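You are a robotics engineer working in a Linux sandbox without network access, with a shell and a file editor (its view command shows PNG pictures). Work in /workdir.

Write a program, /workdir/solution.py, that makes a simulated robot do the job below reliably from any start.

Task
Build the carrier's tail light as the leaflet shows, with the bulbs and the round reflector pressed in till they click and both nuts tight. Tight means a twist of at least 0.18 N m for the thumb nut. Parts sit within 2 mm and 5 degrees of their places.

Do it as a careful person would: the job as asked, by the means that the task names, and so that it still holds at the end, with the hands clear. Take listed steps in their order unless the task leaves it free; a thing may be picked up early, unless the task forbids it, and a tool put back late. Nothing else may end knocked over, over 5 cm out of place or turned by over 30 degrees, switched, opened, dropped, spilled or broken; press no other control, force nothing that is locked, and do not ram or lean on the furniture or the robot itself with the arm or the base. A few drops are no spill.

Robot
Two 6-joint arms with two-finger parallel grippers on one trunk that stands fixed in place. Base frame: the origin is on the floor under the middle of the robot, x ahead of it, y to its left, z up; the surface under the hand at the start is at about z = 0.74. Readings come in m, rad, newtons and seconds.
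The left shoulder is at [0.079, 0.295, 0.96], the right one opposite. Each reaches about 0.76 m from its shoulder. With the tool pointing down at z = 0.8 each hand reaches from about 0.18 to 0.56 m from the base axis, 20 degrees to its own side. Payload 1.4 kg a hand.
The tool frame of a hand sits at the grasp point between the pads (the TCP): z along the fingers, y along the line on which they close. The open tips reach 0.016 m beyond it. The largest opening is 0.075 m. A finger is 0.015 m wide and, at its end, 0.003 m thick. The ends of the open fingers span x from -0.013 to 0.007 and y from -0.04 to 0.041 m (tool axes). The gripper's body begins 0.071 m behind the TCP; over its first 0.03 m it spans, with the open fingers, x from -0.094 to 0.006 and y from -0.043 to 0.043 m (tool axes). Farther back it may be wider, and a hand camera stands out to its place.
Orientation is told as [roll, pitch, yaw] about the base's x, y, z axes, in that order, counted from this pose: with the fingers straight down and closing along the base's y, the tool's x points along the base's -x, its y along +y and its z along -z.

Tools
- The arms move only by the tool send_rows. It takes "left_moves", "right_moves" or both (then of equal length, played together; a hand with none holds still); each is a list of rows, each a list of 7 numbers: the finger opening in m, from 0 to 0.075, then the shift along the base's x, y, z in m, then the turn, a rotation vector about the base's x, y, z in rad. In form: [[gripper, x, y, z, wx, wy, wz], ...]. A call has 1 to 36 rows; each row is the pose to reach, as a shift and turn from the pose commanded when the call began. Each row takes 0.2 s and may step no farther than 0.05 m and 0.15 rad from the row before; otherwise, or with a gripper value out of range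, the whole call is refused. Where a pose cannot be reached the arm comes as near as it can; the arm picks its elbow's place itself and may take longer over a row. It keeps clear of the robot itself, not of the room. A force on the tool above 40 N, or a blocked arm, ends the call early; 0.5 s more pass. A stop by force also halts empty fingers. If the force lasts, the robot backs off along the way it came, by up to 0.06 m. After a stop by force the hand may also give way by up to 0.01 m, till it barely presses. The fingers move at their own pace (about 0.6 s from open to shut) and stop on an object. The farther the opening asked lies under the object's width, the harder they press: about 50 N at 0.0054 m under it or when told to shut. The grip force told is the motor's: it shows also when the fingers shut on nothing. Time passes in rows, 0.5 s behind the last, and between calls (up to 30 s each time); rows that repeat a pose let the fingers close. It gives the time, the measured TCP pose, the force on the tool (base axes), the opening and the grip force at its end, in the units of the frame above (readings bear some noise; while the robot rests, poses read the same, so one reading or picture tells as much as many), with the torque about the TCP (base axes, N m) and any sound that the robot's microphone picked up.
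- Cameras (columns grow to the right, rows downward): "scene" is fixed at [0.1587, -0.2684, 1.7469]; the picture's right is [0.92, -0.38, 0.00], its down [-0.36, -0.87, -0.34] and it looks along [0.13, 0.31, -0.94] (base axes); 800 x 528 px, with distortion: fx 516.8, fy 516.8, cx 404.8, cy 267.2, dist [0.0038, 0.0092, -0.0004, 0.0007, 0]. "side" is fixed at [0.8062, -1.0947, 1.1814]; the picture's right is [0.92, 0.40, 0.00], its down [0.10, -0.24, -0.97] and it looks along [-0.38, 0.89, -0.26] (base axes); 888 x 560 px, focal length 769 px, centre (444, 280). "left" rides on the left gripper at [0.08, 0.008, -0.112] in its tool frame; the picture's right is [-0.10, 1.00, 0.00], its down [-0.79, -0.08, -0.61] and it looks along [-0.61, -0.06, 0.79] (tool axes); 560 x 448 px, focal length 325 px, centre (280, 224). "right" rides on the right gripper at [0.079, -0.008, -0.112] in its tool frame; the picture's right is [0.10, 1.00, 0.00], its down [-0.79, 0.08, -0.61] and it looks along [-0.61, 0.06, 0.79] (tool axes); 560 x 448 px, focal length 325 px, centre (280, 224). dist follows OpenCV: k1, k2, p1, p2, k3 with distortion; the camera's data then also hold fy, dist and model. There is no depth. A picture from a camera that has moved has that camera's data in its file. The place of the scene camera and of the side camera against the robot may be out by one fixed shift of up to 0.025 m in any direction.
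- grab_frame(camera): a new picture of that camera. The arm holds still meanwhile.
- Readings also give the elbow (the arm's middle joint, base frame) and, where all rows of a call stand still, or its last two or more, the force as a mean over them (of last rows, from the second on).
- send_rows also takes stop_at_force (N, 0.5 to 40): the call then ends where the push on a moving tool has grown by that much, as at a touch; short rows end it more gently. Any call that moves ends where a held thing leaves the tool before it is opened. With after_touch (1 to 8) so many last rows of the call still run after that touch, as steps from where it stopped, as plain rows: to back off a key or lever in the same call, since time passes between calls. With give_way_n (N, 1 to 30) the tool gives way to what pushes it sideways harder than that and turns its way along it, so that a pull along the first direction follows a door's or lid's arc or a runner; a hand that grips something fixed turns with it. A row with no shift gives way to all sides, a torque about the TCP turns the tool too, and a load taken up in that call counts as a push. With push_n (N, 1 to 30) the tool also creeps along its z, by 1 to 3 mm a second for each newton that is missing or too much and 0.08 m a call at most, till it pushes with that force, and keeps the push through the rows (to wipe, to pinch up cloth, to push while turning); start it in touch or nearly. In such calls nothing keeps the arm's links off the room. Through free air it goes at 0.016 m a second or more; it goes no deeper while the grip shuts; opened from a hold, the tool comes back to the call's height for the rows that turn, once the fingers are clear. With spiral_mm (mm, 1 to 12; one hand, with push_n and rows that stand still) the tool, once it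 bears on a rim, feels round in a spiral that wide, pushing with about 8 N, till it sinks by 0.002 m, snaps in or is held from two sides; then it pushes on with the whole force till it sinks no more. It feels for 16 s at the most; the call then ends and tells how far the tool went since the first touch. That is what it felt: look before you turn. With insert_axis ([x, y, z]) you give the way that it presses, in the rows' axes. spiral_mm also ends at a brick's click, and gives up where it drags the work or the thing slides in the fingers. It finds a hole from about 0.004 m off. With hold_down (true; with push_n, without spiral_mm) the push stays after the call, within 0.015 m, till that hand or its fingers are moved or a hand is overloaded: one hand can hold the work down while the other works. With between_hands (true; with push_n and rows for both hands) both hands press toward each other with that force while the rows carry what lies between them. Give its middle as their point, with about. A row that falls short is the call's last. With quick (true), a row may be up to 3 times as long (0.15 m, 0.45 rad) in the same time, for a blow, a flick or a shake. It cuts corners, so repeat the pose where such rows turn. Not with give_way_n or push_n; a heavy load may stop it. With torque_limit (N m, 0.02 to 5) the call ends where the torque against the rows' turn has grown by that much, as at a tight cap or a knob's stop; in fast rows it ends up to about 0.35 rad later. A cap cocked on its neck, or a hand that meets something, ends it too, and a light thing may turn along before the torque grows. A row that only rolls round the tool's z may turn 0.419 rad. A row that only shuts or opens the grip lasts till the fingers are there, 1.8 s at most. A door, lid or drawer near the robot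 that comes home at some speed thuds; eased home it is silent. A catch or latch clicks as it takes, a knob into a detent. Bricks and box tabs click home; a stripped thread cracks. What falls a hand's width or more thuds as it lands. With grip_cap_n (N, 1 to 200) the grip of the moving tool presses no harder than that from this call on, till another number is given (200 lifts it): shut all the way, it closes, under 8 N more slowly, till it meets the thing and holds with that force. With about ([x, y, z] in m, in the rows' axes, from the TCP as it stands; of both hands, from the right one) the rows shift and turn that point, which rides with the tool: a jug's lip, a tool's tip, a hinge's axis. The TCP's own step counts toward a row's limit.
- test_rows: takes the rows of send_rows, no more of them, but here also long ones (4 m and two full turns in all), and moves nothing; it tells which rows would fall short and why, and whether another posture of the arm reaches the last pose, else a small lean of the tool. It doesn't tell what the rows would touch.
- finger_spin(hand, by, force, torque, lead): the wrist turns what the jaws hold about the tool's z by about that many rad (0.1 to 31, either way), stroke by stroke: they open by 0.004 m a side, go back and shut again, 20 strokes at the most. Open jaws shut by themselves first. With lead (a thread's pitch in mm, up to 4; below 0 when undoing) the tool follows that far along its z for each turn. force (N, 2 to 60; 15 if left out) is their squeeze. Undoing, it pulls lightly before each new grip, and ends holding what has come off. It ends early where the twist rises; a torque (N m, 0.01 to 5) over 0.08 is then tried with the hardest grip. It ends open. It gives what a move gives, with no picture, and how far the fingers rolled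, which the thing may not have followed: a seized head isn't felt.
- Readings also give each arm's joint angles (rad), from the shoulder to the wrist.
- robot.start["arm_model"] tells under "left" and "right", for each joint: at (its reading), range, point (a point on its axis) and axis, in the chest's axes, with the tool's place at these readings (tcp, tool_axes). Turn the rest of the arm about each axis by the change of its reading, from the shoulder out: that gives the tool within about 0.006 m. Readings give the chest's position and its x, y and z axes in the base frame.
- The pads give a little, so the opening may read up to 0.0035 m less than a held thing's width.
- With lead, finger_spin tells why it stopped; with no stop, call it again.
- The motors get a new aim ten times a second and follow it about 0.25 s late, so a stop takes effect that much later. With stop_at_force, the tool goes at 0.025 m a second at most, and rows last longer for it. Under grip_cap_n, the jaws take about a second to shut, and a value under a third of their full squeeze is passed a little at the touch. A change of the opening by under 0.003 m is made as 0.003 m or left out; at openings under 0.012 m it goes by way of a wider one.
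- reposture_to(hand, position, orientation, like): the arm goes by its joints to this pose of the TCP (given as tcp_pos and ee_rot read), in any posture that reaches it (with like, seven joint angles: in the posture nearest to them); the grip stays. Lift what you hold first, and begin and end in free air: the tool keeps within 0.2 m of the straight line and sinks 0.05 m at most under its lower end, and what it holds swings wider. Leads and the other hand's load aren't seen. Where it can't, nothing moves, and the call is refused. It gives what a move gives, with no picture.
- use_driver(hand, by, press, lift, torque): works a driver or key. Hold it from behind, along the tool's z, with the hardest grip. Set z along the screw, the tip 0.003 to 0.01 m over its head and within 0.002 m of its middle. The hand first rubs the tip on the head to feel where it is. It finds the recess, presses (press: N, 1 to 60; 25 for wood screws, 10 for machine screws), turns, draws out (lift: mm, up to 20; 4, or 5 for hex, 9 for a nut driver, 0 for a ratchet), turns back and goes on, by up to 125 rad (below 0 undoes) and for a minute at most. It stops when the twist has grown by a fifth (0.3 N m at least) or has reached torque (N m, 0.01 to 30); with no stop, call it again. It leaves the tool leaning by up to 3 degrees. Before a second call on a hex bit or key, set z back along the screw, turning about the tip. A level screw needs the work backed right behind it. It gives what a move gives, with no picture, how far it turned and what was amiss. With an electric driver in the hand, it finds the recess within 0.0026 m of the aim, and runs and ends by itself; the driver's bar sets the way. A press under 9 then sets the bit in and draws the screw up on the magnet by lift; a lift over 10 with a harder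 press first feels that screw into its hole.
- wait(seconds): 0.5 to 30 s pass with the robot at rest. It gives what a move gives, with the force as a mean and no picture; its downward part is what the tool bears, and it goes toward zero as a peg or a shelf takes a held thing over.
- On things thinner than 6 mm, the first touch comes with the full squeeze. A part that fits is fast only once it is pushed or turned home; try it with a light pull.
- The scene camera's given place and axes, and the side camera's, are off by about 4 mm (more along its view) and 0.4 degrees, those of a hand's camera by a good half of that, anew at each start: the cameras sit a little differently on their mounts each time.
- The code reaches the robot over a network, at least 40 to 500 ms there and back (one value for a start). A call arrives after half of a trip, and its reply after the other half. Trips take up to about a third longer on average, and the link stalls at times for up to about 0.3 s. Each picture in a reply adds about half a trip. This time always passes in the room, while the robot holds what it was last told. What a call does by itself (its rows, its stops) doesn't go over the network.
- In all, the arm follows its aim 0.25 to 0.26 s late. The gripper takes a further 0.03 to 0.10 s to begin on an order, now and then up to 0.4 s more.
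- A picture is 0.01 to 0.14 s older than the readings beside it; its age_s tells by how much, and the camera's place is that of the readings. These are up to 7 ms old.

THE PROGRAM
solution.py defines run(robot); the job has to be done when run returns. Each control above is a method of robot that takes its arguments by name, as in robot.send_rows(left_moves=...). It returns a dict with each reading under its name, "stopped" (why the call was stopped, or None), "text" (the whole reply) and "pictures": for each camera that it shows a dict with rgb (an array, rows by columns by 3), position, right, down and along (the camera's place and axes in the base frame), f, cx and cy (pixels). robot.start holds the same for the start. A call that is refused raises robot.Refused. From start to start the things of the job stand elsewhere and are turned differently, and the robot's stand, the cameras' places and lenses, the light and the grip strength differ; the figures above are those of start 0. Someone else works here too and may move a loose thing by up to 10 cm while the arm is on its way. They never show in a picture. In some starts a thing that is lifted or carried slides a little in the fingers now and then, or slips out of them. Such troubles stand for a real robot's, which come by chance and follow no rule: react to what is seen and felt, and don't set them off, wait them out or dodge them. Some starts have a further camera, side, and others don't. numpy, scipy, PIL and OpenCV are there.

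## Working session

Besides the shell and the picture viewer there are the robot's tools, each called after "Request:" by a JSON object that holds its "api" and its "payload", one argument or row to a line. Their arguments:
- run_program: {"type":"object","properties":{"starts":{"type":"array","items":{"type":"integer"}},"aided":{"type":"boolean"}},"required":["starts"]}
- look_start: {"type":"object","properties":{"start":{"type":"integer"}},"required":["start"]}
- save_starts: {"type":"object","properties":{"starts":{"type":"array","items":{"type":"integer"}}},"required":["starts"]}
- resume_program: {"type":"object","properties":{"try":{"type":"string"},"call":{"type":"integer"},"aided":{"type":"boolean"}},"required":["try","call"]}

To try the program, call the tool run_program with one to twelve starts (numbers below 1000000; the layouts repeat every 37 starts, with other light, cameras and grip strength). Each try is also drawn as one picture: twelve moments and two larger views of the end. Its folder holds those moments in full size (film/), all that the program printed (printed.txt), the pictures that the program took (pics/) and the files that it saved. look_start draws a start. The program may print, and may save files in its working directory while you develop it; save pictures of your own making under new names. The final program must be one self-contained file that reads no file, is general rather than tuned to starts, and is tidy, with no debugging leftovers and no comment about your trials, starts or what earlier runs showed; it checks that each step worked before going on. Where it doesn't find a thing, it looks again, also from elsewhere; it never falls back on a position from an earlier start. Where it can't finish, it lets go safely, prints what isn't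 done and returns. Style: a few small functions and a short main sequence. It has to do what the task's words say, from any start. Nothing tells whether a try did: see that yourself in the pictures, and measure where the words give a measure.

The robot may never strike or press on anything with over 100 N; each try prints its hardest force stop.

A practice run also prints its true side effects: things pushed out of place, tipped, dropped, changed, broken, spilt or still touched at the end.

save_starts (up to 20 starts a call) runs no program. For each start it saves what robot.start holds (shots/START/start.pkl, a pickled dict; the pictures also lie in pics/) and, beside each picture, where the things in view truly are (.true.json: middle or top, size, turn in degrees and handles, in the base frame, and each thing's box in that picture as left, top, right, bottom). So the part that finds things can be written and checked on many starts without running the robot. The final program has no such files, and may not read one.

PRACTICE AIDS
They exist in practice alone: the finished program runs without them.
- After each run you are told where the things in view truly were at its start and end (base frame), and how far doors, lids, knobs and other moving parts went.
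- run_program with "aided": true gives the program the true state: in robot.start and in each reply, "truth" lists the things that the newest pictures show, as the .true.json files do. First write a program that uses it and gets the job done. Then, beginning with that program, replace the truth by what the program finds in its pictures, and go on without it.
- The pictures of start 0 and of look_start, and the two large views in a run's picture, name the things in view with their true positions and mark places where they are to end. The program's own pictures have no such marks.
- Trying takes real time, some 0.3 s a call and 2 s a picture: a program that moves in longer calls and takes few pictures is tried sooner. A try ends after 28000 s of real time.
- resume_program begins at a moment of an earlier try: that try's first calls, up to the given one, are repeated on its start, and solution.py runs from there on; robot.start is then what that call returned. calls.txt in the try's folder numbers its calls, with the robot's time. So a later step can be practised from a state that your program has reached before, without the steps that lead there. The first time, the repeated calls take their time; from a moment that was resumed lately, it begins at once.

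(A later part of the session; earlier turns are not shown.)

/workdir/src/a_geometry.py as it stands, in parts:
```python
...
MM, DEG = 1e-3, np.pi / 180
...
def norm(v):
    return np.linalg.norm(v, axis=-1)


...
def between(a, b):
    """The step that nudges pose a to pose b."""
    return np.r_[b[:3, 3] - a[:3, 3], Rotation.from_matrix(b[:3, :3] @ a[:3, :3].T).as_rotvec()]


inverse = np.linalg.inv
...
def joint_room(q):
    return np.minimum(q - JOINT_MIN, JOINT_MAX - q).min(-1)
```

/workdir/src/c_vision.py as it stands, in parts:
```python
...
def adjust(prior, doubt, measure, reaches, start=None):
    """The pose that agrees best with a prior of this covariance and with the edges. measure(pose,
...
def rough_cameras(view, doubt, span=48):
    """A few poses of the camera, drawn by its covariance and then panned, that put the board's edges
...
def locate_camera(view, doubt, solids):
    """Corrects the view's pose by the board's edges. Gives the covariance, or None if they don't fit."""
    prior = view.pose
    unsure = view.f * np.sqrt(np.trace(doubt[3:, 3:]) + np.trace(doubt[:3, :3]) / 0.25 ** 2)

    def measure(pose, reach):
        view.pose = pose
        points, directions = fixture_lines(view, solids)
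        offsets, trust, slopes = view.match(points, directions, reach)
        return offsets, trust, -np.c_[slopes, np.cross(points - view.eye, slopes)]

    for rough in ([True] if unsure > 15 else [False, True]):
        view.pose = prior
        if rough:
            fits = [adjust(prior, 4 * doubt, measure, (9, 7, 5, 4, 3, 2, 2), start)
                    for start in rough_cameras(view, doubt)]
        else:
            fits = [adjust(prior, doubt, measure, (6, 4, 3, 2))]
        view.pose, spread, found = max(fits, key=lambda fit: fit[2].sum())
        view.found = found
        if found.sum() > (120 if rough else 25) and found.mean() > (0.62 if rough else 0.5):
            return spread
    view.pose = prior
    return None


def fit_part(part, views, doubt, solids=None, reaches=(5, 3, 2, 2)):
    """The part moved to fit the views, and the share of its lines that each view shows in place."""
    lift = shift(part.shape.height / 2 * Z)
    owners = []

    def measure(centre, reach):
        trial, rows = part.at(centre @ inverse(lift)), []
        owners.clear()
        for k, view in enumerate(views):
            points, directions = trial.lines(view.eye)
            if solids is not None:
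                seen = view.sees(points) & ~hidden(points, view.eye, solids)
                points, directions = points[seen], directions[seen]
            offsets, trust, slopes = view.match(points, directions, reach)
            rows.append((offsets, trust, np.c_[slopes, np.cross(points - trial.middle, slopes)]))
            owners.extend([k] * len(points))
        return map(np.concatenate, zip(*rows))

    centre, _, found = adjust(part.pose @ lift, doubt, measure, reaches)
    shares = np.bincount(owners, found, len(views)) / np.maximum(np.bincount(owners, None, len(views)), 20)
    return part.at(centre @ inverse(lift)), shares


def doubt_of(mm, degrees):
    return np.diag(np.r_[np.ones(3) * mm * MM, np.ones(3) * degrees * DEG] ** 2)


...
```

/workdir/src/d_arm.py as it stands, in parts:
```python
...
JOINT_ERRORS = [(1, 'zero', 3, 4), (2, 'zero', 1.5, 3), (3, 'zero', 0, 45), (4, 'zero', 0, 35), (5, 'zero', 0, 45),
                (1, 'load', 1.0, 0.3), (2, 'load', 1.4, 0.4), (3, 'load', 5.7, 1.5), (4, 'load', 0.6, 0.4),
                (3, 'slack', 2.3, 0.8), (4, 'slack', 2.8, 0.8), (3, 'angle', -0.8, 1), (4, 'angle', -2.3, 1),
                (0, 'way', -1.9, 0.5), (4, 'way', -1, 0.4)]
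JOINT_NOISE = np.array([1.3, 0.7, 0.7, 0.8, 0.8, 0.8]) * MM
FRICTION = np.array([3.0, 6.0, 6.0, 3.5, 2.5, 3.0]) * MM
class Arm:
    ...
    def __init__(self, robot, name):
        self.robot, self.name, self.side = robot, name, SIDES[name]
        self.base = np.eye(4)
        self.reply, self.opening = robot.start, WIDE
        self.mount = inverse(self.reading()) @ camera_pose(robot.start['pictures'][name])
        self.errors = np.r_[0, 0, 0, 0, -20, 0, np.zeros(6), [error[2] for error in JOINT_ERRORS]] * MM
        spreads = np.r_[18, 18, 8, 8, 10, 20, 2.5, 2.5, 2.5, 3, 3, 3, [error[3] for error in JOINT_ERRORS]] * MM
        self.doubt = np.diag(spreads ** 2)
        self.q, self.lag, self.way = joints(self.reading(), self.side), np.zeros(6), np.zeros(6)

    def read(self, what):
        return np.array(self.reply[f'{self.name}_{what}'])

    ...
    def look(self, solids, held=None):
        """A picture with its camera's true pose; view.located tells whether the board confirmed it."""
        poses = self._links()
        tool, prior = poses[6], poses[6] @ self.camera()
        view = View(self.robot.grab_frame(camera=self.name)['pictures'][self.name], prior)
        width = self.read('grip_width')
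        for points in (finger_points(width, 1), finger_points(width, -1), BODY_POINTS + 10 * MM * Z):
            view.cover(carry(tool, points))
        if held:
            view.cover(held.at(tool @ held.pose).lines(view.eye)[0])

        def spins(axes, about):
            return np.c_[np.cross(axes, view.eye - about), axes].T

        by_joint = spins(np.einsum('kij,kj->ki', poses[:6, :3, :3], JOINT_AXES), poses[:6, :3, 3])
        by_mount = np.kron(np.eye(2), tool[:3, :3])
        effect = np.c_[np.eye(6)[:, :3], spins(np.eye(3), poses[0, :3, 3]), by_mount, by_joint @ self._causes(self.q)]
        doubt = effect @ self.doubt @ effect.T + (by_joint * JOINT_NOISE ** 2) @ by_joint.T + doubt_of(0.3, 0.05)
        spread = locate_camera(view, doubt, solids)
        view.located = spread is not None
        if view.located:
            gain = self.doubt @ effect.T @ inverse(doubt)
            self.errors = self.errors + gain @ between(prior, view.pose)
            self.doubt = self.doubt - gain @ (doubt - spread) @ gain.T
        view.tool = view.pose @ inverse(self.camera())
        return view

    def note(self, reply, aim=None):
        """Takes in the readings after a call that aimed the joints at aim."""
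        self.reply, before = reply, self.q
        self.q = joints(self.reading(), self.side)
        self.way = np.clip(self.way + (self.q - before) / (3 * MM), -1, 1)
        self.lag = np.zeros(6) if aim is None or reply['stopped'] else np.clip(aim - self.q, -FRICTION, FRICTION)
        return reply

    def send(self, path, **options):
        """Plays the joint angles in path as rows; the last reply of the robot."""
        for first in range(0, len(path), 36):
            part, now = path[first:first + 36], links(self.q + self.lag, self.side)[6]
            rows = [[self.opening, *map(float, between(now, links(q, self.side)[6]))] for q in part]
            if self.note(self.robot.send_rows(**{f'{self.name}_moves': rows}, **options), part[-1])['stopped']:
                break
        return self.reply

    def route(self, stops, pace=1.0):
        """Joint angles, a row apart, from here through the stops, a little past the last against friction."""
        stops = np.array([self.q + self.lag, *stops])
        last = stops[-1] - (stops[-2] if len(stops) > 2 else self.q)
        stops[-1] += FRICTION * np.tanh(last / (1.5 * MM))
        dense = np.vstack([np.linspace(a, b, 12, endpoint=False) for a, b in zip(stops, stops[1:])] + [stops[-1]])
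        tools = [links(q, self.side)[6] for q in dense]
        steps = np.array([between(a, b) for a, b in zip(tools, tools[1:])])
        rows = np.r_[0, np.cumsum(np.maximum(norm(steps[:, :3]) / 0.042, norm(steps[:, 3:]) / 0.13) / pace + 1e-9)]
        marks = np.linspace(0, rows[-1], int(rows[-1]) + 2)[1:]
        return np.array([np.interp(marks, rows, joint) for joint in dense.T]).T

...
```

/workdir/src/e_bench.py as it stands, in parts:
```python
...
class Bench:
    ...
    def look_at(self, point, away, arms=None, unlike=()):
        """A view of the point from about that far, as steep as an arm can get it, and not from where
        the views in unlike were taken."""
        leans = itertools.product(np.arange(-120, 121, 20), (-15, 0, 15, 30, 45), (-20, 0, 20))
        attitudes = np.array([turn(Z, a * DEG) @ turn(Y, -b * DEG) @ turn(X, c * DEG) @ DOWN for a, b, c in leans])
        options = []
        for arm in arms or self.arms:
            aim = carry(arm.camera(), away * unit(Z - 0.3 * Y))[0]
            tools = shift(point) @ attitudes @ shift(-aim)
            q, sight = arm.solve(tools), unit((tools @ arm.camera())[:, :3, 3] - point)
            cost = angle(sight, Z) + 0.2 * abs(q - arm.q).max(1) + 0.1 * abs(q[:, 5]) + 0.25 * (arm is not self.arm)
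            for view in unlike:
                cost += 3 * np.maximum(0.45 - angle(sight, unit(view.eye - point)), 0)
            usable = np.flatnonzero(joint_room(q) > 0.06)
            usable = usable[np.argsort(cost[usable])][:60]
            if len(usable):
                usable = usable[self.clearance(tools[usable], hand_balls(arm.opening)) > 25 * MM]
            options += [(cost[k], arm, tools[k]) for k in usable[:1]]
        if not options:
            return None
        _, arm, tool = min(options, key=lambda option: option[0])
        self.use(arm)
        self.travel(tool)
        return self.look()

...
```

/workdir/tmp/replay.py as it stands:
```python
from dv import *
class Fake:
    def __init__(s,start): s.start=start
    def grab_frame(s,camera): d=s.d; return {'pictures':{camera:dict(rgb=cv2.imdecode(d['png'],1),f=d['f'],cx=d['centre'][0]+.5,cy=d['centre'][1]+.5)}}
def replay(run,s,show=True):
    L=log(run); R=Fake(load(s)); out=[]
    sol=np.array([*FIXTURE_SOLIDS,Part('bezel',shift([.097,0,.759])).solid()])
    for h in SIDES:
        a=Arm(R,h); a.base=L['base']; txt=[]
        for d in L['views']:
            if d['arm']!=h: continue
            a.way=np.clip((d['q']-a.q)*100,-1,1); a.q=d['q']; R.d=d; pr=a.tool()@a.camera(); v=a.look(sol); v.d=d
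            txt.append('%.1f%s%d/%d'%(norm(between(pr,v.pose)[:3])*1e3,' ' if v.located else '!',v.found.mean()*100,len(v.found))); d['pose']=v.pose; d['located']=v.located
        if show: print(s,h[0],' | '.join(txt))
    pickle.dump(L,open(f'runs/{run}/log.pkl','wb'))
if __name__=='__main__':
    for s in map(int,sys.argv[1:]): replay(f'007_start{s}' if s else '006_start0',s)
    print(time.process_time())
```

```bash
cd /workdir && ./py - <<'E'
s=open('src/c_vision.py').read()
i=s.index("    for rough in ([True]"); j=s.index('def fit_part')
s=s[:i]+'''    if rough:
        fits = [adjust(prior, doubt, measure, (9, 7, 5, 4, 3, 2, 2), start) for start in rough_cameras(view, doubt)]
    else:
        fits = [adjust(prior, doubt, measure, (6, 4, 3, 2))]
    pose, spread, view.found = max(fits, key=lambda fit: fit[2].sum())
    good = view.found.sum() > (100 if rough else 25) and view.found.mean() > (0.66 if rough else 0.6)
    view.pose = pose if good else prior
    return spread if good else None


'''+s[j:]
s=s.replace("    unsure = view.f * np.sqrt(np.trace(doubt[3:, 3:]) + np.trace(doubt[:3, :3]) / 0.25 ** 2)\n","    rough = np.trace(doubt[3:, 3:]) + np.trace(doubt[:3, :3]) / 0.25 ** 2 > 0.035 ** 2\n")
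open('src/c_vision.py','w').write(s)
s=open('src/d_arm.py').read()
i=s.index("        doubt = effect @ self.doubt"); j=s.index("        view.tool = ")
s=s[:i]+'''        noise = (by_joint * JOINT_NOISE ** 2) @ by_joint.T + doubt_of(0.3, 0.05)
        for known in (self.doubt, self.doubt + 0.15 * FIRST_DOUBT):
            doubt = effect @ known @ effect.T + noise
            spread = locate_camera(view, doubt, solids)
            view.located = spread is not None
            if view.located:
                gain = known @ effect.T @ inverse(doubt)
                self.errors = self.errors + gain @ between(prior, view.pose)
                self.doubt = known - gain @ (doubt - spread) @ gain.T
                break
'''+s[j:]
s=s.replace('''        spreads = np.r_[18, 18, 8, 8, 10, 20, 2.5, 2.5, 2.5, 3, 3, 3, [error[3] for error in JOINT_ERRORS]] * MM
        self.doubt = np.diag(spreads ** 2)
''','''        self.doubt = FIRST_DOUBT
''')
s=s.replace("JOINT_NOISE =","FIRST_DOUBT = np.diag(np.r_[18, 18, 6, 6, 8, 15, 2.5, 2.5, 3, 3, 3, 3, [error[3] for error in JOINT_ERRORS]] * MM) ** 2\nJOINT_NOISE =")
s=s.replace('''            if self.note(self.robot.send_rows(**{f'{self.name}_moves': rows}, **options), part[-1])['stopped']:
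                break
        return self.reply''','''            reply = self.note(self.robot.send_rows(**{f'{self.name}_moves': rows}, **options), part[-1])
            if reply['stopped'] or options:
                return reply
            for _ in range(4):
                before = self.q
                if abs(part[-1] - before).max() > 0.025:
                    self.note(self.robot.wait(seconds=0.5), part[-1])
                if abs(self.q - before).max() < 0.004:
                    break
        return reply''')
s=s.replace('''        rows = np.r_[0, np.cumsum(np.maximum(norm(steps[:, :3]) / 0.042, norm(steps[:, 3:]) / 0.13) / pace + 1e-9)]
''','''        sizes = [norm(steps[:, :3]) / 0.042, norm(steps[:, 3:]) / 0.13, abs(np.diff(dense, axis=0)).max(1) / 0.14]
        rows = np.r_[0, np.cumsum(np.max(sizes, 0) / pace + 1e-9)]
''')
open('src/d_arm.py','w').write(s)
s=open('src/e_bench.py').read()
s=s.replace("usable = np.flatnonzero(joint_room(q) > 0.06)","usable = np.flatnonzero((joint_room(q) > 0.06) & (q[:, 2] > 0.4))")
open('src/e_bench.py','w').write(s)
E
./py tmp/replay.py 0 1 6 13 19 20 > tmp/o1 & ./py tmp/replay.py 26 27 29 33 34 36 > tmp/o2; wait; grep -h -E '^(19|26|6|20) ' tmp/o1 tmp/o2; grep -c '!' tmp/o1 tmp/o2
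```

```text
6 l 29.0 89/274 | 0.7 85/243 | 1.8 88/118 | 0.3 92/158 | 3.2 93/136 | 0.5 97/98 | 4.5 84/222 | 4.5 87/216 | 2.6 88/328
6 r 17.6 89/473 | 1.2 88/252 | 3.6 85/228 | 1.2 77/223 | 2.0 76/201 | 2.3 80/163 | 0.0!24/165 | 1.6 70/218 | 1.7 79/430
19 l 18.9 94/520 | 1.7 88/253 | 1.4 86/118 | 1.0 89/168 | 1.6 86/135 | 0.0!90/88 | 13.7 68/165 | 24.3 89/188 | 29.4 86/322
19 r 19.3 75/311 | 2.0 82/332 | 6.8 79/235 | 1.2 81/261 | 2.3 72/224 | 2.0 75/221 | 1.5 82/157 | 0.9 82/312 | 0.9 75/289
20 l 9.9 87/394 | 2.6 76/340 | 1.7 72/175 | 2.7 72/270 | 0.8 75/223 | 1.3 70/135 | 0.6 81/193 | 0.6 84/360 | 0.3 76/274
20 r 18.6 91/399 | 2.3 84/278 | 0.2 86/289 | 0.8 88/309 | 1.6 79/218 | 1.2 85/79 | 1.0 88/149 | 1.4 86/283 | 0.4 88/449
26 l 17.9 88/327 | 2.2 86/409 | 3.1 71/99 | 0.9 81/212 | 0.9 69/161 | 1.0 69/90 | 2.9 89/163 | 1.0 81/341 | 0.7 80/344
26 r 16.2 86/467 | 0.7 90/231 | 1.4 91/169 | 1.5 79/250 | 0.4 82/185 | 0.4 83/164 | 3.6 85/146 | 4.0 84/211 | 2.6 87/403
tmp/o1:2
tmp/o2:0
```

```bash
cd /workdir && ls -la . src dev tmp runs && wc -l src/*.py
```

```text
.:
total 116
drwxr-xr-x 10 agent agent  4096 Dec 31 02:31 .
drwxr-xr-x 22 root  root   4096 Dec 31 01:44 ..
drwxr-xr-x  2 agent agent  4096 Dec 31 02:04 __pycache__
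-rw-r--r--  1 agent agent  9434 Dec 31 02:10 ba.py
-rw-r--r--  1 agent agent   345 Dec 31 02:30 build.py
drwxr-xr-x  2 agent agent  4096 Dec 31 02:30 dev
-rw-r--r--  1 agent agent  1372 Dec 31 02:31 dv.py
-rw-r--r--  1 agent agent  2365 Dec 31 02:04 kin.py
drwxr-xr-x  2 agent agent  4096 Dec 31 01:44 pics
-rwxr-xr-x  1 agent agent   103 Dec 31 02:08 py
drwxr-xr-x 19 agent agent  4096 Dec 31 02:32 runs
drwxr-xr-x 42 agent agent  4096 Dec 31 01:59 shots
-rw-r--r--  1 agent agent 38362 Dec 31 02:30 solution.py
drwxr-xr-x  2 agent agent  4096 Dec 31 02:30 src
drwxr-xr-x  3 agent agent  4096 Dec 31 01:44 start0
drwxr-xr-x  2 agent agent  4096 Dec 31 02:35 tmp
-rw-r--r--  1 agent agent  1357 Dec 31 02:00 util.py

dev:
total 16
drwxr-xr-x  2 agent agent 4096 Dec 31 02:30 .
drwxr-xr-x 10 agent agent 4096 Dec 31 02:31 ..
-rw-r--r--  1 agent agent  703 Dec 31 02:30 log.py
-rw-r--r--  1 agent agent  512 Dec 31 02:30 survey.py

runs:
total 76
drwxr-xr-x 19 agent agent 4096 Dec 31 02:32 .
drwxr-xr-x 10 agent agent 4096 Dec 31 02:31 ..
drwxr-xr-x  4 agent agent 4096 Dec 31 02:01 003_start0
drwxr-xr-x  4 agent agent 4096 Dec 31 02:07 004_start0
drwxr-xr-x  4 agent agent 4096 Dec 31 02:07 004_start33
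drwxr-xr-x  4 agent agent 4096 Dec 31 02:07 004_start36
drwxr-xr-x  4 agent agent 4096 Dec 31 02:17 005_start0
drwxr-xr-x  4 agent agent 4096 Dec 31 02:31 006_start0
drwxr-xr-x  4 agent agent 4096 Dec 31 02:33 007_start1
drwxr-xr-x  4 agent agent 4096 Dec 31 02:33 007_start13
drwxr-xr-x  4 agent agent 4096 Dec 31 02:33 007_start19
drwxr-xr-x  4 agent agent 4096 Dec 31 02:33 007_start20
drwxr-xr-x  4 agent agent 4096 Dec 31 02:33 007_start26
drwxr-xr-x  4 agent agent 4096 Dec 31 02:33 007_start27
drwxr-xr-x  4 agent agent 4096 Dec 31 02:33 007_start29
drwxr-xr-x  4 agent agent 4096 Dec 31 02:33 007_start33
drwxr-xr-x  4 agent agent 4096 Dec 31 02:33 007_start34
drwxr-xr-x  4 agent agent 4096 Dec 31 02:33 007_start36
drwxr-xr-x  4 agent agent 4096 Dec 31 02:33 007_start6

src:
total 52
drwxr-xr-x  2 agent agent  4096 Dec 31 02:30 .
drwxr-xr-x 10 agent agent  4096 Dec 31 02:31 ..
-rw-r--r--  1 agent agent  3555 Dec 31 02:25 a_geometry.py
-rw-r--r--  1 agent agent 11153 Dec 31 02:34 b_models.py
-rw-r--r--  1 agent agent 10180 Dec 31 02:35 c_vision.py
-rw-r--r--  1 agent agent  7789 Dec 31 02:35 d_arm.py
-rw-r--r--  1 agent agent  5603 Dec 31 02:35 e_bench.py

tmp:
total 24468
drwxr-xr-x  2 agent agent    4096 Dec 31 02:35 .
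drwxr-xr-x 10 agent agent    4096 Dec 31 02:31 ..
-rw-r--r--  1 agent agent 2839132 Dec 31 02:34 a.png
-rw-r--r--  1 agent agent  630520 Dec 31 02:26 b.png
-rw-r--r--  1 agent agent     469 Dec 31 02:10 b1.py
-rw-r--r--  1 agent agent    1785 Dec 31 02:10 b2.py
-rw-r--r--  1 agent agent  716341 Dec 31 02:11 ba.pkl
-rw-r--r--  1 agent agent 1517718 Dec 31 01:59 c.png
-rw-r--r--  1 agent agent    1329 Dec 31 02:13 c1.py
-rw-r--r--  1 agent agent 3832919 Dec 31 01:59 d.png
-rw-r--r--  1 agent agent    1562 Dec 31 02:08 fr.py
-rw-r--r--  1 agent agent     458 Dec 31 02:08 fr2.py
-rw-r--r--  1 agent agent    1541 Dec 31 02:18 g1.py
-rw-r--r--  1 agent agent    1960 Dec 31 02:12 k1.py
-rw-r--r--  1 agent agent    3220 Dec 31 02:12 k2.py
-rw-r--r--  1 agent agent    1151 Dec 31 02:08 o.py
-rw-r--r--  1 agent agent 3883964 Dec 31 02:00 o0.png
-rw-r--r--  1 agent agent    1456 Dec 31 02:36 o1
-rw-r--r--  1 agent agent 3791077 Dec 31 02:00 o1.png
-rw-r--r--  1 agent agent    1454 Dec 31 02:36 o2
-rw-r--r--  1 agent agent 3814385 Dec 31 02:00 o2.png
-rw-r--r--  1 agent agent 3927079 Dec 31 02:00 o3.png
-rw-r--r--  1 agent agent    1175 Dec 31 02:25 p1.py
-rw-r--r--  1 agent agent     990 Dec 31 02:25 p2.py
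-rw-r--r--  1 agent agent     380 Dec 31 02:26 p3.py
-rw-r--r--  1 agent agent     472 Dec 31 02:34 p4.py
-rw-r--r--  1 agent agent    1095 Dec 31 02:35 p5.py
-rw-r--r--  1 agent agent    1028 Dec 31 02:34 replay.py
-rw-r--r--  1 agent agent     432 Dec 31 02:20 s1.py
-rw-r--r--  1 agent agent    1465 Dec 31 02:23 s2.py
  109 src/a_geometry.py
  228 src/b_models.py
  201 src/c_vision.py
  148 src/d_arm.py
  112 src/e_bench.py
  798 total
```

```bash
cd /workdir && cat src/a_geometry.py src/b_models.py
```

```text
import itertools
from dataclasses import dataclass, field, replace
from functools import lru_cache

import cv2
import numpy as np
from scipy import ndimage
from scipy.spatial.transform import Rotation

MM, DEG = 1e-3, np.pi / 180
X, Y, Z = np.eye(3)


# ------------------------------------------------------------------ poses

def norm(v):
    return np.linalg.norm(v, axis=-1)


def unit(v):
    return v / np.maximum(norm(v), 1e-12)[..., None]


def dot(a, b):
    return (a * b).sum(-1)


def angle(a, b):
    return np.arccos(np.clip(dot(a, b), -1, 1))


def shift(v):
    v = np.asarray(v, float)
    pose = np.tile(np.eye(4), v.shape[:-1] + (1, 1))
    pose[..., :3, 3] = v
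    return pose


def turn(axis, by=1.0):
    v = np.multiply.outer(by, axis)
    pose = shift(0 * v)
    pose[..., :3, :3] = Rotation.from_rotvec(v).as_matrix()
    return pose


def frame(origin, axis, toward=X + 0.01 * Y):
    """The pose at origin with its z along axis and its x on the side of toward."""
    y = unit(np.cross(axis, toward + 1e-9 * Y))
    pose = shift(origin)
    pose[:3, :3] = np.c_[np.cross(y, axis), y, axis]
    return pose


def carry(pose, points):
    return points @ np.swapaxes(pose[..., :3, :3], -1, -2) + pose[..., None, :3, 3]


def nudge(pose, step):
    """The pose shifted by step[:3] and turned about its own origin by step[3:]."""
    return shift(pose[:3, 3] + step[:3]) @ turn(step[3:]) @ shift(-pose[:3, 3]) @ pose


def between(a, b):
    """The step that nudges pose a to pose b."""
    return np.r_[b[:3, 3] - a[:3, 3], Rotation.from_matrix(b[:3, :3] @ a[:3, :3].T).as_rotvec()]


inverse = np.linalg.inv
DOWN = turn(Y, np.pi)


# ------------------------------------------------------------------ arm kinematics
# Joints: heading, upper arm's elevation, elbow bend, wrist bend, side swing, roll.

SIDES = {'left': 1, 'right': -1}
SHOULDER = np.array([0.06, 0.3, 0.96])
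STEP, UPPER, FORE, DROP = 0.02, 0.264, 0.2522, 0.074
WRIST = np.array([-0.0439, 0, -0.1662])
JOINT_AXES = np.array([Z, -Y, Y, -Y, X, Z])
JOINT_MIN = np.array([-2.0, -0.45, 0.12, -0.17, -1.5, -2.05])
JOINT_MAX = np.array([2.0, 2.6, 2.75, 2.8, 1.5, 2.05])


def links(q, side):
    """The poses of the six links and, last, of the tool."""
    offsets = [SHOULDER * [1, side, 1], STEP * X, UPPER * X, FORE * X, -DROP * Z, 0 * Z]
    local = shift(offsets) @ turn(JOINT_AXES * q[:, None])
    return np.array(list(itertools.accumulate([*local, DOWN @ shift(-WRIST)], np.matmul)))


def joints(tool, side):
    """The joint angles for tool poses; the elbow's bend is zero for those out of reach."""
    x, y, z = (tool[..., :3, k] for k in range(3))
    wrist = tool[..., :3, 3] + tool[..., :3, :3] @ WRIST - SHOULDER * [1, side, 1]
    heading = np.arctan2(wrist[..., 1], wrist[..., 0])
    c, s = np.cos(heading), np.sin(heading)
    lean = np.arctan2(c * z[..., 0] + s * z[..., 1], -z[..., 2])
    swing = np.arcsin(np.clip(c * z[..., 1] - s * z[..., 0], -1, 1))
    ahead = np.stack([np.cos(lean) * c, np.cos(lean) * s, np.sin(lean)], -1)
    roll = np.arctan2(-dot(y, ahead), -dot(x, ahead))
    out = norm(wrist[..., :2]) - STEP - DROP * np.sin(lean)
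    up = wrist[..., 2] + DROP * np.cos(lean)
    bend = np.arccos(np.clip((out ** 2 + up ** 2 - UPPER ** 2 - FORE ** 2) / (2 * UPPER * FORE), -1, 1))
    rise = np.arctan2(up, out) + np.arctan2(FORE * np.sin(bend), UPPER + FORE * np.cos(bend))
    return np.stack([heading, rise, bend, lean - rise + bend, swing, roll], -1)


def joint_room(q):
    return np.minimum(q - JOINT_MIN, JOINT_MAX - q).min(-1)
from a_geometry import *


# ------------------------------------------------------------------ what the things look like
# All places are in the board's frame: the origin lies on the floor under the middle of the
# housing, x points across the housing toward the leaflet, y along it to the left.

TABLE, BOARD, HOUSING = 0.740, 0.749, 0.7626
BOARD_X, BOARD_Y = (-0.1923, 0.1361), 0.3292
SOCKETS = 0.056 * np.arange(2, -3, -1)
STUDS = (0.168, -0.168)
SOCKET_TOP, STUD_TOP, TAB_TOP, TAB_X = 0.7804, 0.787, 0.7635, -0.057
RACKS = ((0.027, 3), (-0.028, 2))
RACK_Y, RACK_PITCH, RACK_TOP = -0.268, 0.042, 0.759


def line_edge(a, b, outward, rounding, face):
    """Edge points, one a row: place, direction, the side face's normal, the rounding radius and,
    where the side face differs in shade from the top, its height."""
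    a, b = np.array(a), np.array(b)
    count = max(2, int(norm(b - a) / (5 * MM)))
    points = a + np.outer(np.arange(count) + 0.5, b - a) / count - rounding * (outward + Z)
    return np.c_[points, np.tile([*unit(b - a), *outward, rounding, face], (count, 1))]


def ring_edge(x, y, z, radius, face=0.0):
    """The top edge of a boss or, with a radius below zero, of a hole."""
    count = int(8 + abs(radius) / MM)
    around = (np.arange(count) + 0.5) * 2 * np.pi / count
    out = np.c_[np.cos(around), np.sin(around), 0 * around]
    return np.c_[[x, y, z] + radius * out, np.cross(Z, out), out, 0 * around, 0 * around + face]


def box_edges(x0, x1, y0, y1, z, face=0.0, rounding=0.0, corner=2 * MM):
    sides = [((x, y0 + corner, z), (x, y1 - corner, z), normal) for x, normal in ((x0, -X), (x1, X))]
    sides += [((x0 + corner, y, z), (x1 - corner, y, z), normal) for y, normal in ((y0, -Y), (y1, Y))]
    return np.vstack([line_edge(*side, rounding, face) for side in sides])


def block(x0, x1, y0, y1, top):
    """An upright solid as a row: middle, half sizes, turn, rounding radius, top, slope of the top."""
    return [(x0 + x1) / 2, (y0 + y1) / 2, (x1 - x0) / 2, (y1 - y0) / 2, 0, 0, top, 0]


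def post(x, y, radius, top):
    return [x, y, 0, 0, 0, radius, top, 0]


def fixture():
    """The edges and the solids of the board with the housing in its cleats."""
    boxes = [(*BOARD_X, -BOARD_Y, BOARD_Y, BOARD)]
    boxes += [(x - 0.0142, x + 0.0142, RACK_Y - half, RACK_Y + half, RACK_TOP)
              for x, holes in RACKS for half in [holes * RACK_PITCH / 2 - 0.0037]]
    for side in (1, -1):
        boxes += [(*sorted([0.034 * s, 0.0425 * s]), *sorted([0.0841 * side, 0.1575 * side]), 0.7536)
                  for s in (1, -1)]
        boxes += [(-0.0193, 0.0193, *sorted([0.187 * side, 0.1957 * side]), 0.7536)]
    housing, tab = (-0.033, 0.033, -0.186, 0.186, HOUSING), (-0.079, -0.028, -0.025, 0.025, 0.755)
    posts = [(0, y, SOCKET_TOP, 0.011) for y in SOCKETS] + [(0, y, STUD_TOP, 0.002) for y in STUDS]
    posts += [(TAB_X, 0, TAB_TOP, 0.0107), (-0.093, -0.27, 0.758, 0.01)]
    posts += [(0.0901 - 0.072 * (k // 2), 0.302 - 0.068 * (k % 2), 0.7505, 0.0104) for k in range(5)]
    holes = [(0, y, SOCKET_TOP, -0.0077) for y in SOCKETS] + [(TAB_X, 0, TAB_TOP, -0.0045)]
    holes += [(x, RACK_Y + RACK_PITCH * (k - (n - 1) / 2), RACK_TOP, -0.0077) for x, n in RACKS for k in range(n)]
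    edges = [box_edges(*box, face=box[4] - BOARD or BOARD - TABLE) for box in boxes]
    edges += [box_edges(-0.1907, -0.1773, -0.055, 0.055, BOARD, face=1)]
    edges += [box_edges(*housing, 0, 3 * MM, 6 * MM), box_edges(*tab, 0, 2 * MM, 4 * MM)]
    edges += [ring_edge(x, y, z, r, face=z - BOARD + 4 * MM) for x, y, z, r in posts + holes]
    solids = [block(*box) for box in boxes + [housing, tab]] + [post(x, y, r, z) for x, y, z, r in posts]
    return np.vstack(edges), np.array(solids)


FIXTURE_EDGES, FIXTURE_SOLIDS = fixture()


def silhouette(edges, eye):
    """Those edge points that show as one clear line, with their directions."""
    sight = unit(eye - edges[:, :3])
    facing = dot(sight, edges[:, 6:9])
    clear = (facing < 0) | (facing * edges[:, 10] > 0.008 * norm(eye - edges[:, :3]))
    edges, sight = edges[clear], sight[clear]
    out = unit(np.cross(edges[:, 3:6], sight))
    out *= np.sign(dot(out, edges[:, 6:9] + Z))[:, None]
    return edges[:, :3] + out * edges[:, 9:10], edges[:, 3:6]


def distance(points, solids):
    """From each point to each solid; below zero inside."""
    x, y, half_x, half_y, yaw, radius, top, slope = solids.T.astype(np.float32)
    points = points[..., None, :].astype(np.float32)
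    dx, dy, c, s = points[..., 0] - x, points[..., 1] - y, np.cos(yaw), np.sin(yaw)
    u, v = abs(c * dx + s * dy) - half_x, abs(c * dy - s * dx) - half_y
    beside = np.sqrt(np.maximum(u, 0) ** 2 + np.maximum(v, 0) ** 2) + np.minimum(np.maximum(u, v), 0) - radius
    above = (points[..., 2] - top - slope * (c * dx + s * dy)) / np.sqrt(1 + slope ** 2)
    return np.where((beside > 0) & (above > 0), np.sqrt(beside ** 2 + above ** 2), np.maximum(beside, above))


def hidden(points, eye, solids):
    """Whether a solid stands between the eye and each point."""
    sight = unit(eye - points)
    steps = np.array([2, 4, 7, 11, 16, 23, 31, 40, 52, 66]) * MM
    return (distance(points[:, None] + steps[:, None] * sight[:, None], solids) < -0.3 * MM).any((1, 2))


def ground(point):
    on_board = BOARD_X[0] < point[0] < BOARD_X[1] and abs(point[1]) < BOARD_Y
    return BOARD if on_board else TABLE


class Shape:
    """A turned part. Its section runs from the foot round the outside to the top, as
    (radius, height) in mm, with a third number where the corner shows as a line."""

    def __init__(self, *section):
        self.section = np.array([corner[:2] for corner in section]) * MM
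        self.marked = [len(corner) > 2 for corner in section]
        self.radius, self.height = self.section.max(0)
        self.inside = np.zeros((400, 400), np.uint8)
        cv2.fillPoly(self.inside, [np.round(self.section * 4000).astype(np.int32) + [0, 1]], 1)

    @lru_cache(maxsize=None)
    def outline(self, degrees):
        """The points and directions of its lines, seen from the x side, so far off its axis."""
        eye = self.height / 2 * Z + 0.2 * (np.sin(degrees * DEG) * X + np.cos(degrees * DEG) * Z)
        runs = np.roll(self.section, -1, 0) - self.section
        normals = unit(runs[:, ::-1] * [1, -1])
        points, directions = [], []
        for k, (r, z) in enumerate(self.section):
            ring = ring_edge(0, 0, z, r)
            before, after = (dot(eye - ring[:, :3], n[0] * ring[:, 6:9] + n[1] * Z) > 0 for n in normals[[k - 1, k]])
            convex = normals[k - 1] @ runs[k] < 0
            shows = (r > 0) & ((convex & (before != after)) | (self.marked[k] & before & after))
            points += [*ring[shows, :3]]
            directions += [*ring[shows, 3:6]]
            cosine = (r - normals[k, 1] * (eye[2] - z) / max(normals[k, 0], 1e-9)) / max(eye[0], 1e-9)
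            if normals[k, 0] > 0 and abs(cosine) < 1:
                count = int(norm(runs[k]) / (3 * MM) + 0.5)
                for side, i in itertools.product((1, -1), range(count)):
                    plane = np.array([[cosine, side * np.sqrt(1 - cosine ** 2), 0], Z])
                    points.append((self.section[k] + runs[k] * (i + 0.5) / count) @ plane)
                    directions.append(unit(runs[k]) @ plane)
        points, directions = np.array(points), np.array(directions)
        rays = points[:, None] + np.arange(1, 60, 0.7)[:, None] * MM * unit(eye - points)[:, None]
        cells = np.clip(np.stack([rays[..., 2] * 4000 + 1.5, norm(rays[..., :2]) * 4000 + 1.5]), 0, 399).astype(int)
        seen = self.inside[cells[0], cells[1]].sum(1) < 3
        return points[seen], directions[seen]


SHAPES = {
    'cup': Shape((11.5, 0, 1), (14, 0, 1), (14, 7), (18.3, 15), (18.3, 22, 1), (16, 22, 1), (16, 15), (11.5, 7, 1)),
    'bulb': Shape((0, 0), (6, 0), (7, 1), (7, 16, 1), (9.5, 16.5), (9.5, 29), (8.5, 32.5), (6, 35), (3, 36), (0, 36)),
    'lens': Shape((21, 0, 1), (25.5, 0), (25.5, 2), (22.7, 2), (22.7, 46), (0, 48), (0, 45), (21, 45)),
    'nut': Shape((3, 0, 1), (7, 0), (7, 9), (12.8, 9), (12.8, 19), (3, 19, 1)),
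    'reflector': Shape((0, 0), (4, 0), (4, 10), (20, 10), (20, 18), (17, 18, 1), (0, 19)),
}


class Bezel:
    """The flat frame; its own x runs across it and its origin is in the middle of its underside."""
    width, length, height, radius = 0.058, 0.3666, 0.009, 0.029
    edges = np.vstack([box_edges(-width / 2, width / 2, -length / 2, length / 2, height, height, corner=12 * MM)]
                      + [ring_edge(0, y, 0.009, -0.0242, 0.009) for y in SOCKETS]
                      + [ring_edge(0, y, 0.009, -0.0033, 0.009) for y in STUDS])


SHAPES['bezel'] = Bezel()


@dataclass(eq=False)
class Part:
    kind: str
    pose: np.ndarray
    colour: str = ''
    fitted: bool = False

    @property
    def shape(self):
        return SHAPES[self.kind]

    @property
    def axis(self):
        return self.pose[:3, 2]

    @property
    def middle(self):
        return self.pose[:3, 3] + self.axis * self.shape.height / 2

    def at(self, pose):
        return replace(self, pose=pose)

    def lines(self, eye):
        if self.kind == 'bezel':
            pose = self.pose
            points, directions = silhouette(self.shape.edges, carry(inverse(pose), eye)[0])
        else:
            pose = frame(self.pose[:3, 3], self.axis, eye - self.middle)
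            points, directions = self.shape.outline(2 * round(angle(unit(eye - self.middle), self.axis) / DEG / 2))
        return carry(pose, points), directions @ pose[:3, :3].T

    def solid(self):
        shape, (x, y, z) = self.shape, self.middle
        if self.kind == 'bezel':
            yaw = np.arctan2(*self.pose[1::-1, 0])
            return [x, y, shape.width / 2, shape.length / 2, yaw, 0, z + shape.height / 2, 0]
        flat = norm(self.axis[:2])
        top = self.pose[2, 3] + (shape.section @ [flat, self.axis[2]]).max()
        length = max(flat * shape.height / 2 - 0.4 * flat * shape.radius, 0)
        return [x, y, length, 0, np.arctan2(*self.axis[1::-1]), shape.radius, top, 0]


# The finger by its height along the tool: z, x of its back edge, thickness (mm).
FINGER = np.array([(16, -6, 3), (11, -11, 3.7), (5, -17, 5), (-3, -24, 7), (-12, -32, 9.5), (-25, -43, 13),
                   (-40, -56, 18), (-56, -88, 24), (-71, -94, 27)]) * MM


def finger_points(opening, side):
    return np.array([(x, side * (opening / 2 + y), z) for z, back, thick in FINGER
                     for x in np.linspace(back, 7 * MM, 3) for y in (0, thick)])


BODY_POINTS = np.array(list(itertools.product(np.linspace(-94, 6, 5), np.linspace(-43, 43, 5), (-71, -101)))) * MM


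def hand_balls(opening):
    """The hand as balls (x, y, z, radius) in the tool's frame."""
    skin = np.vstack([finger_points(opening, 1), finger_points(opening, -1), BODY_POINTS])
    camera = [(87, 0, -123, 27)] + [(x, 0, -125, 12) for x in (15, 35, 55)]
    wrist = [(-44, 0, -125, 34), (-44, 0, -170, 45), (-80, 0, -175, 40), (-44, 0, -215, 45)]
    return np.vstack([np.c_[skin, np.zeros(len(skin))], np.array(camera + wrist) * MM])
```

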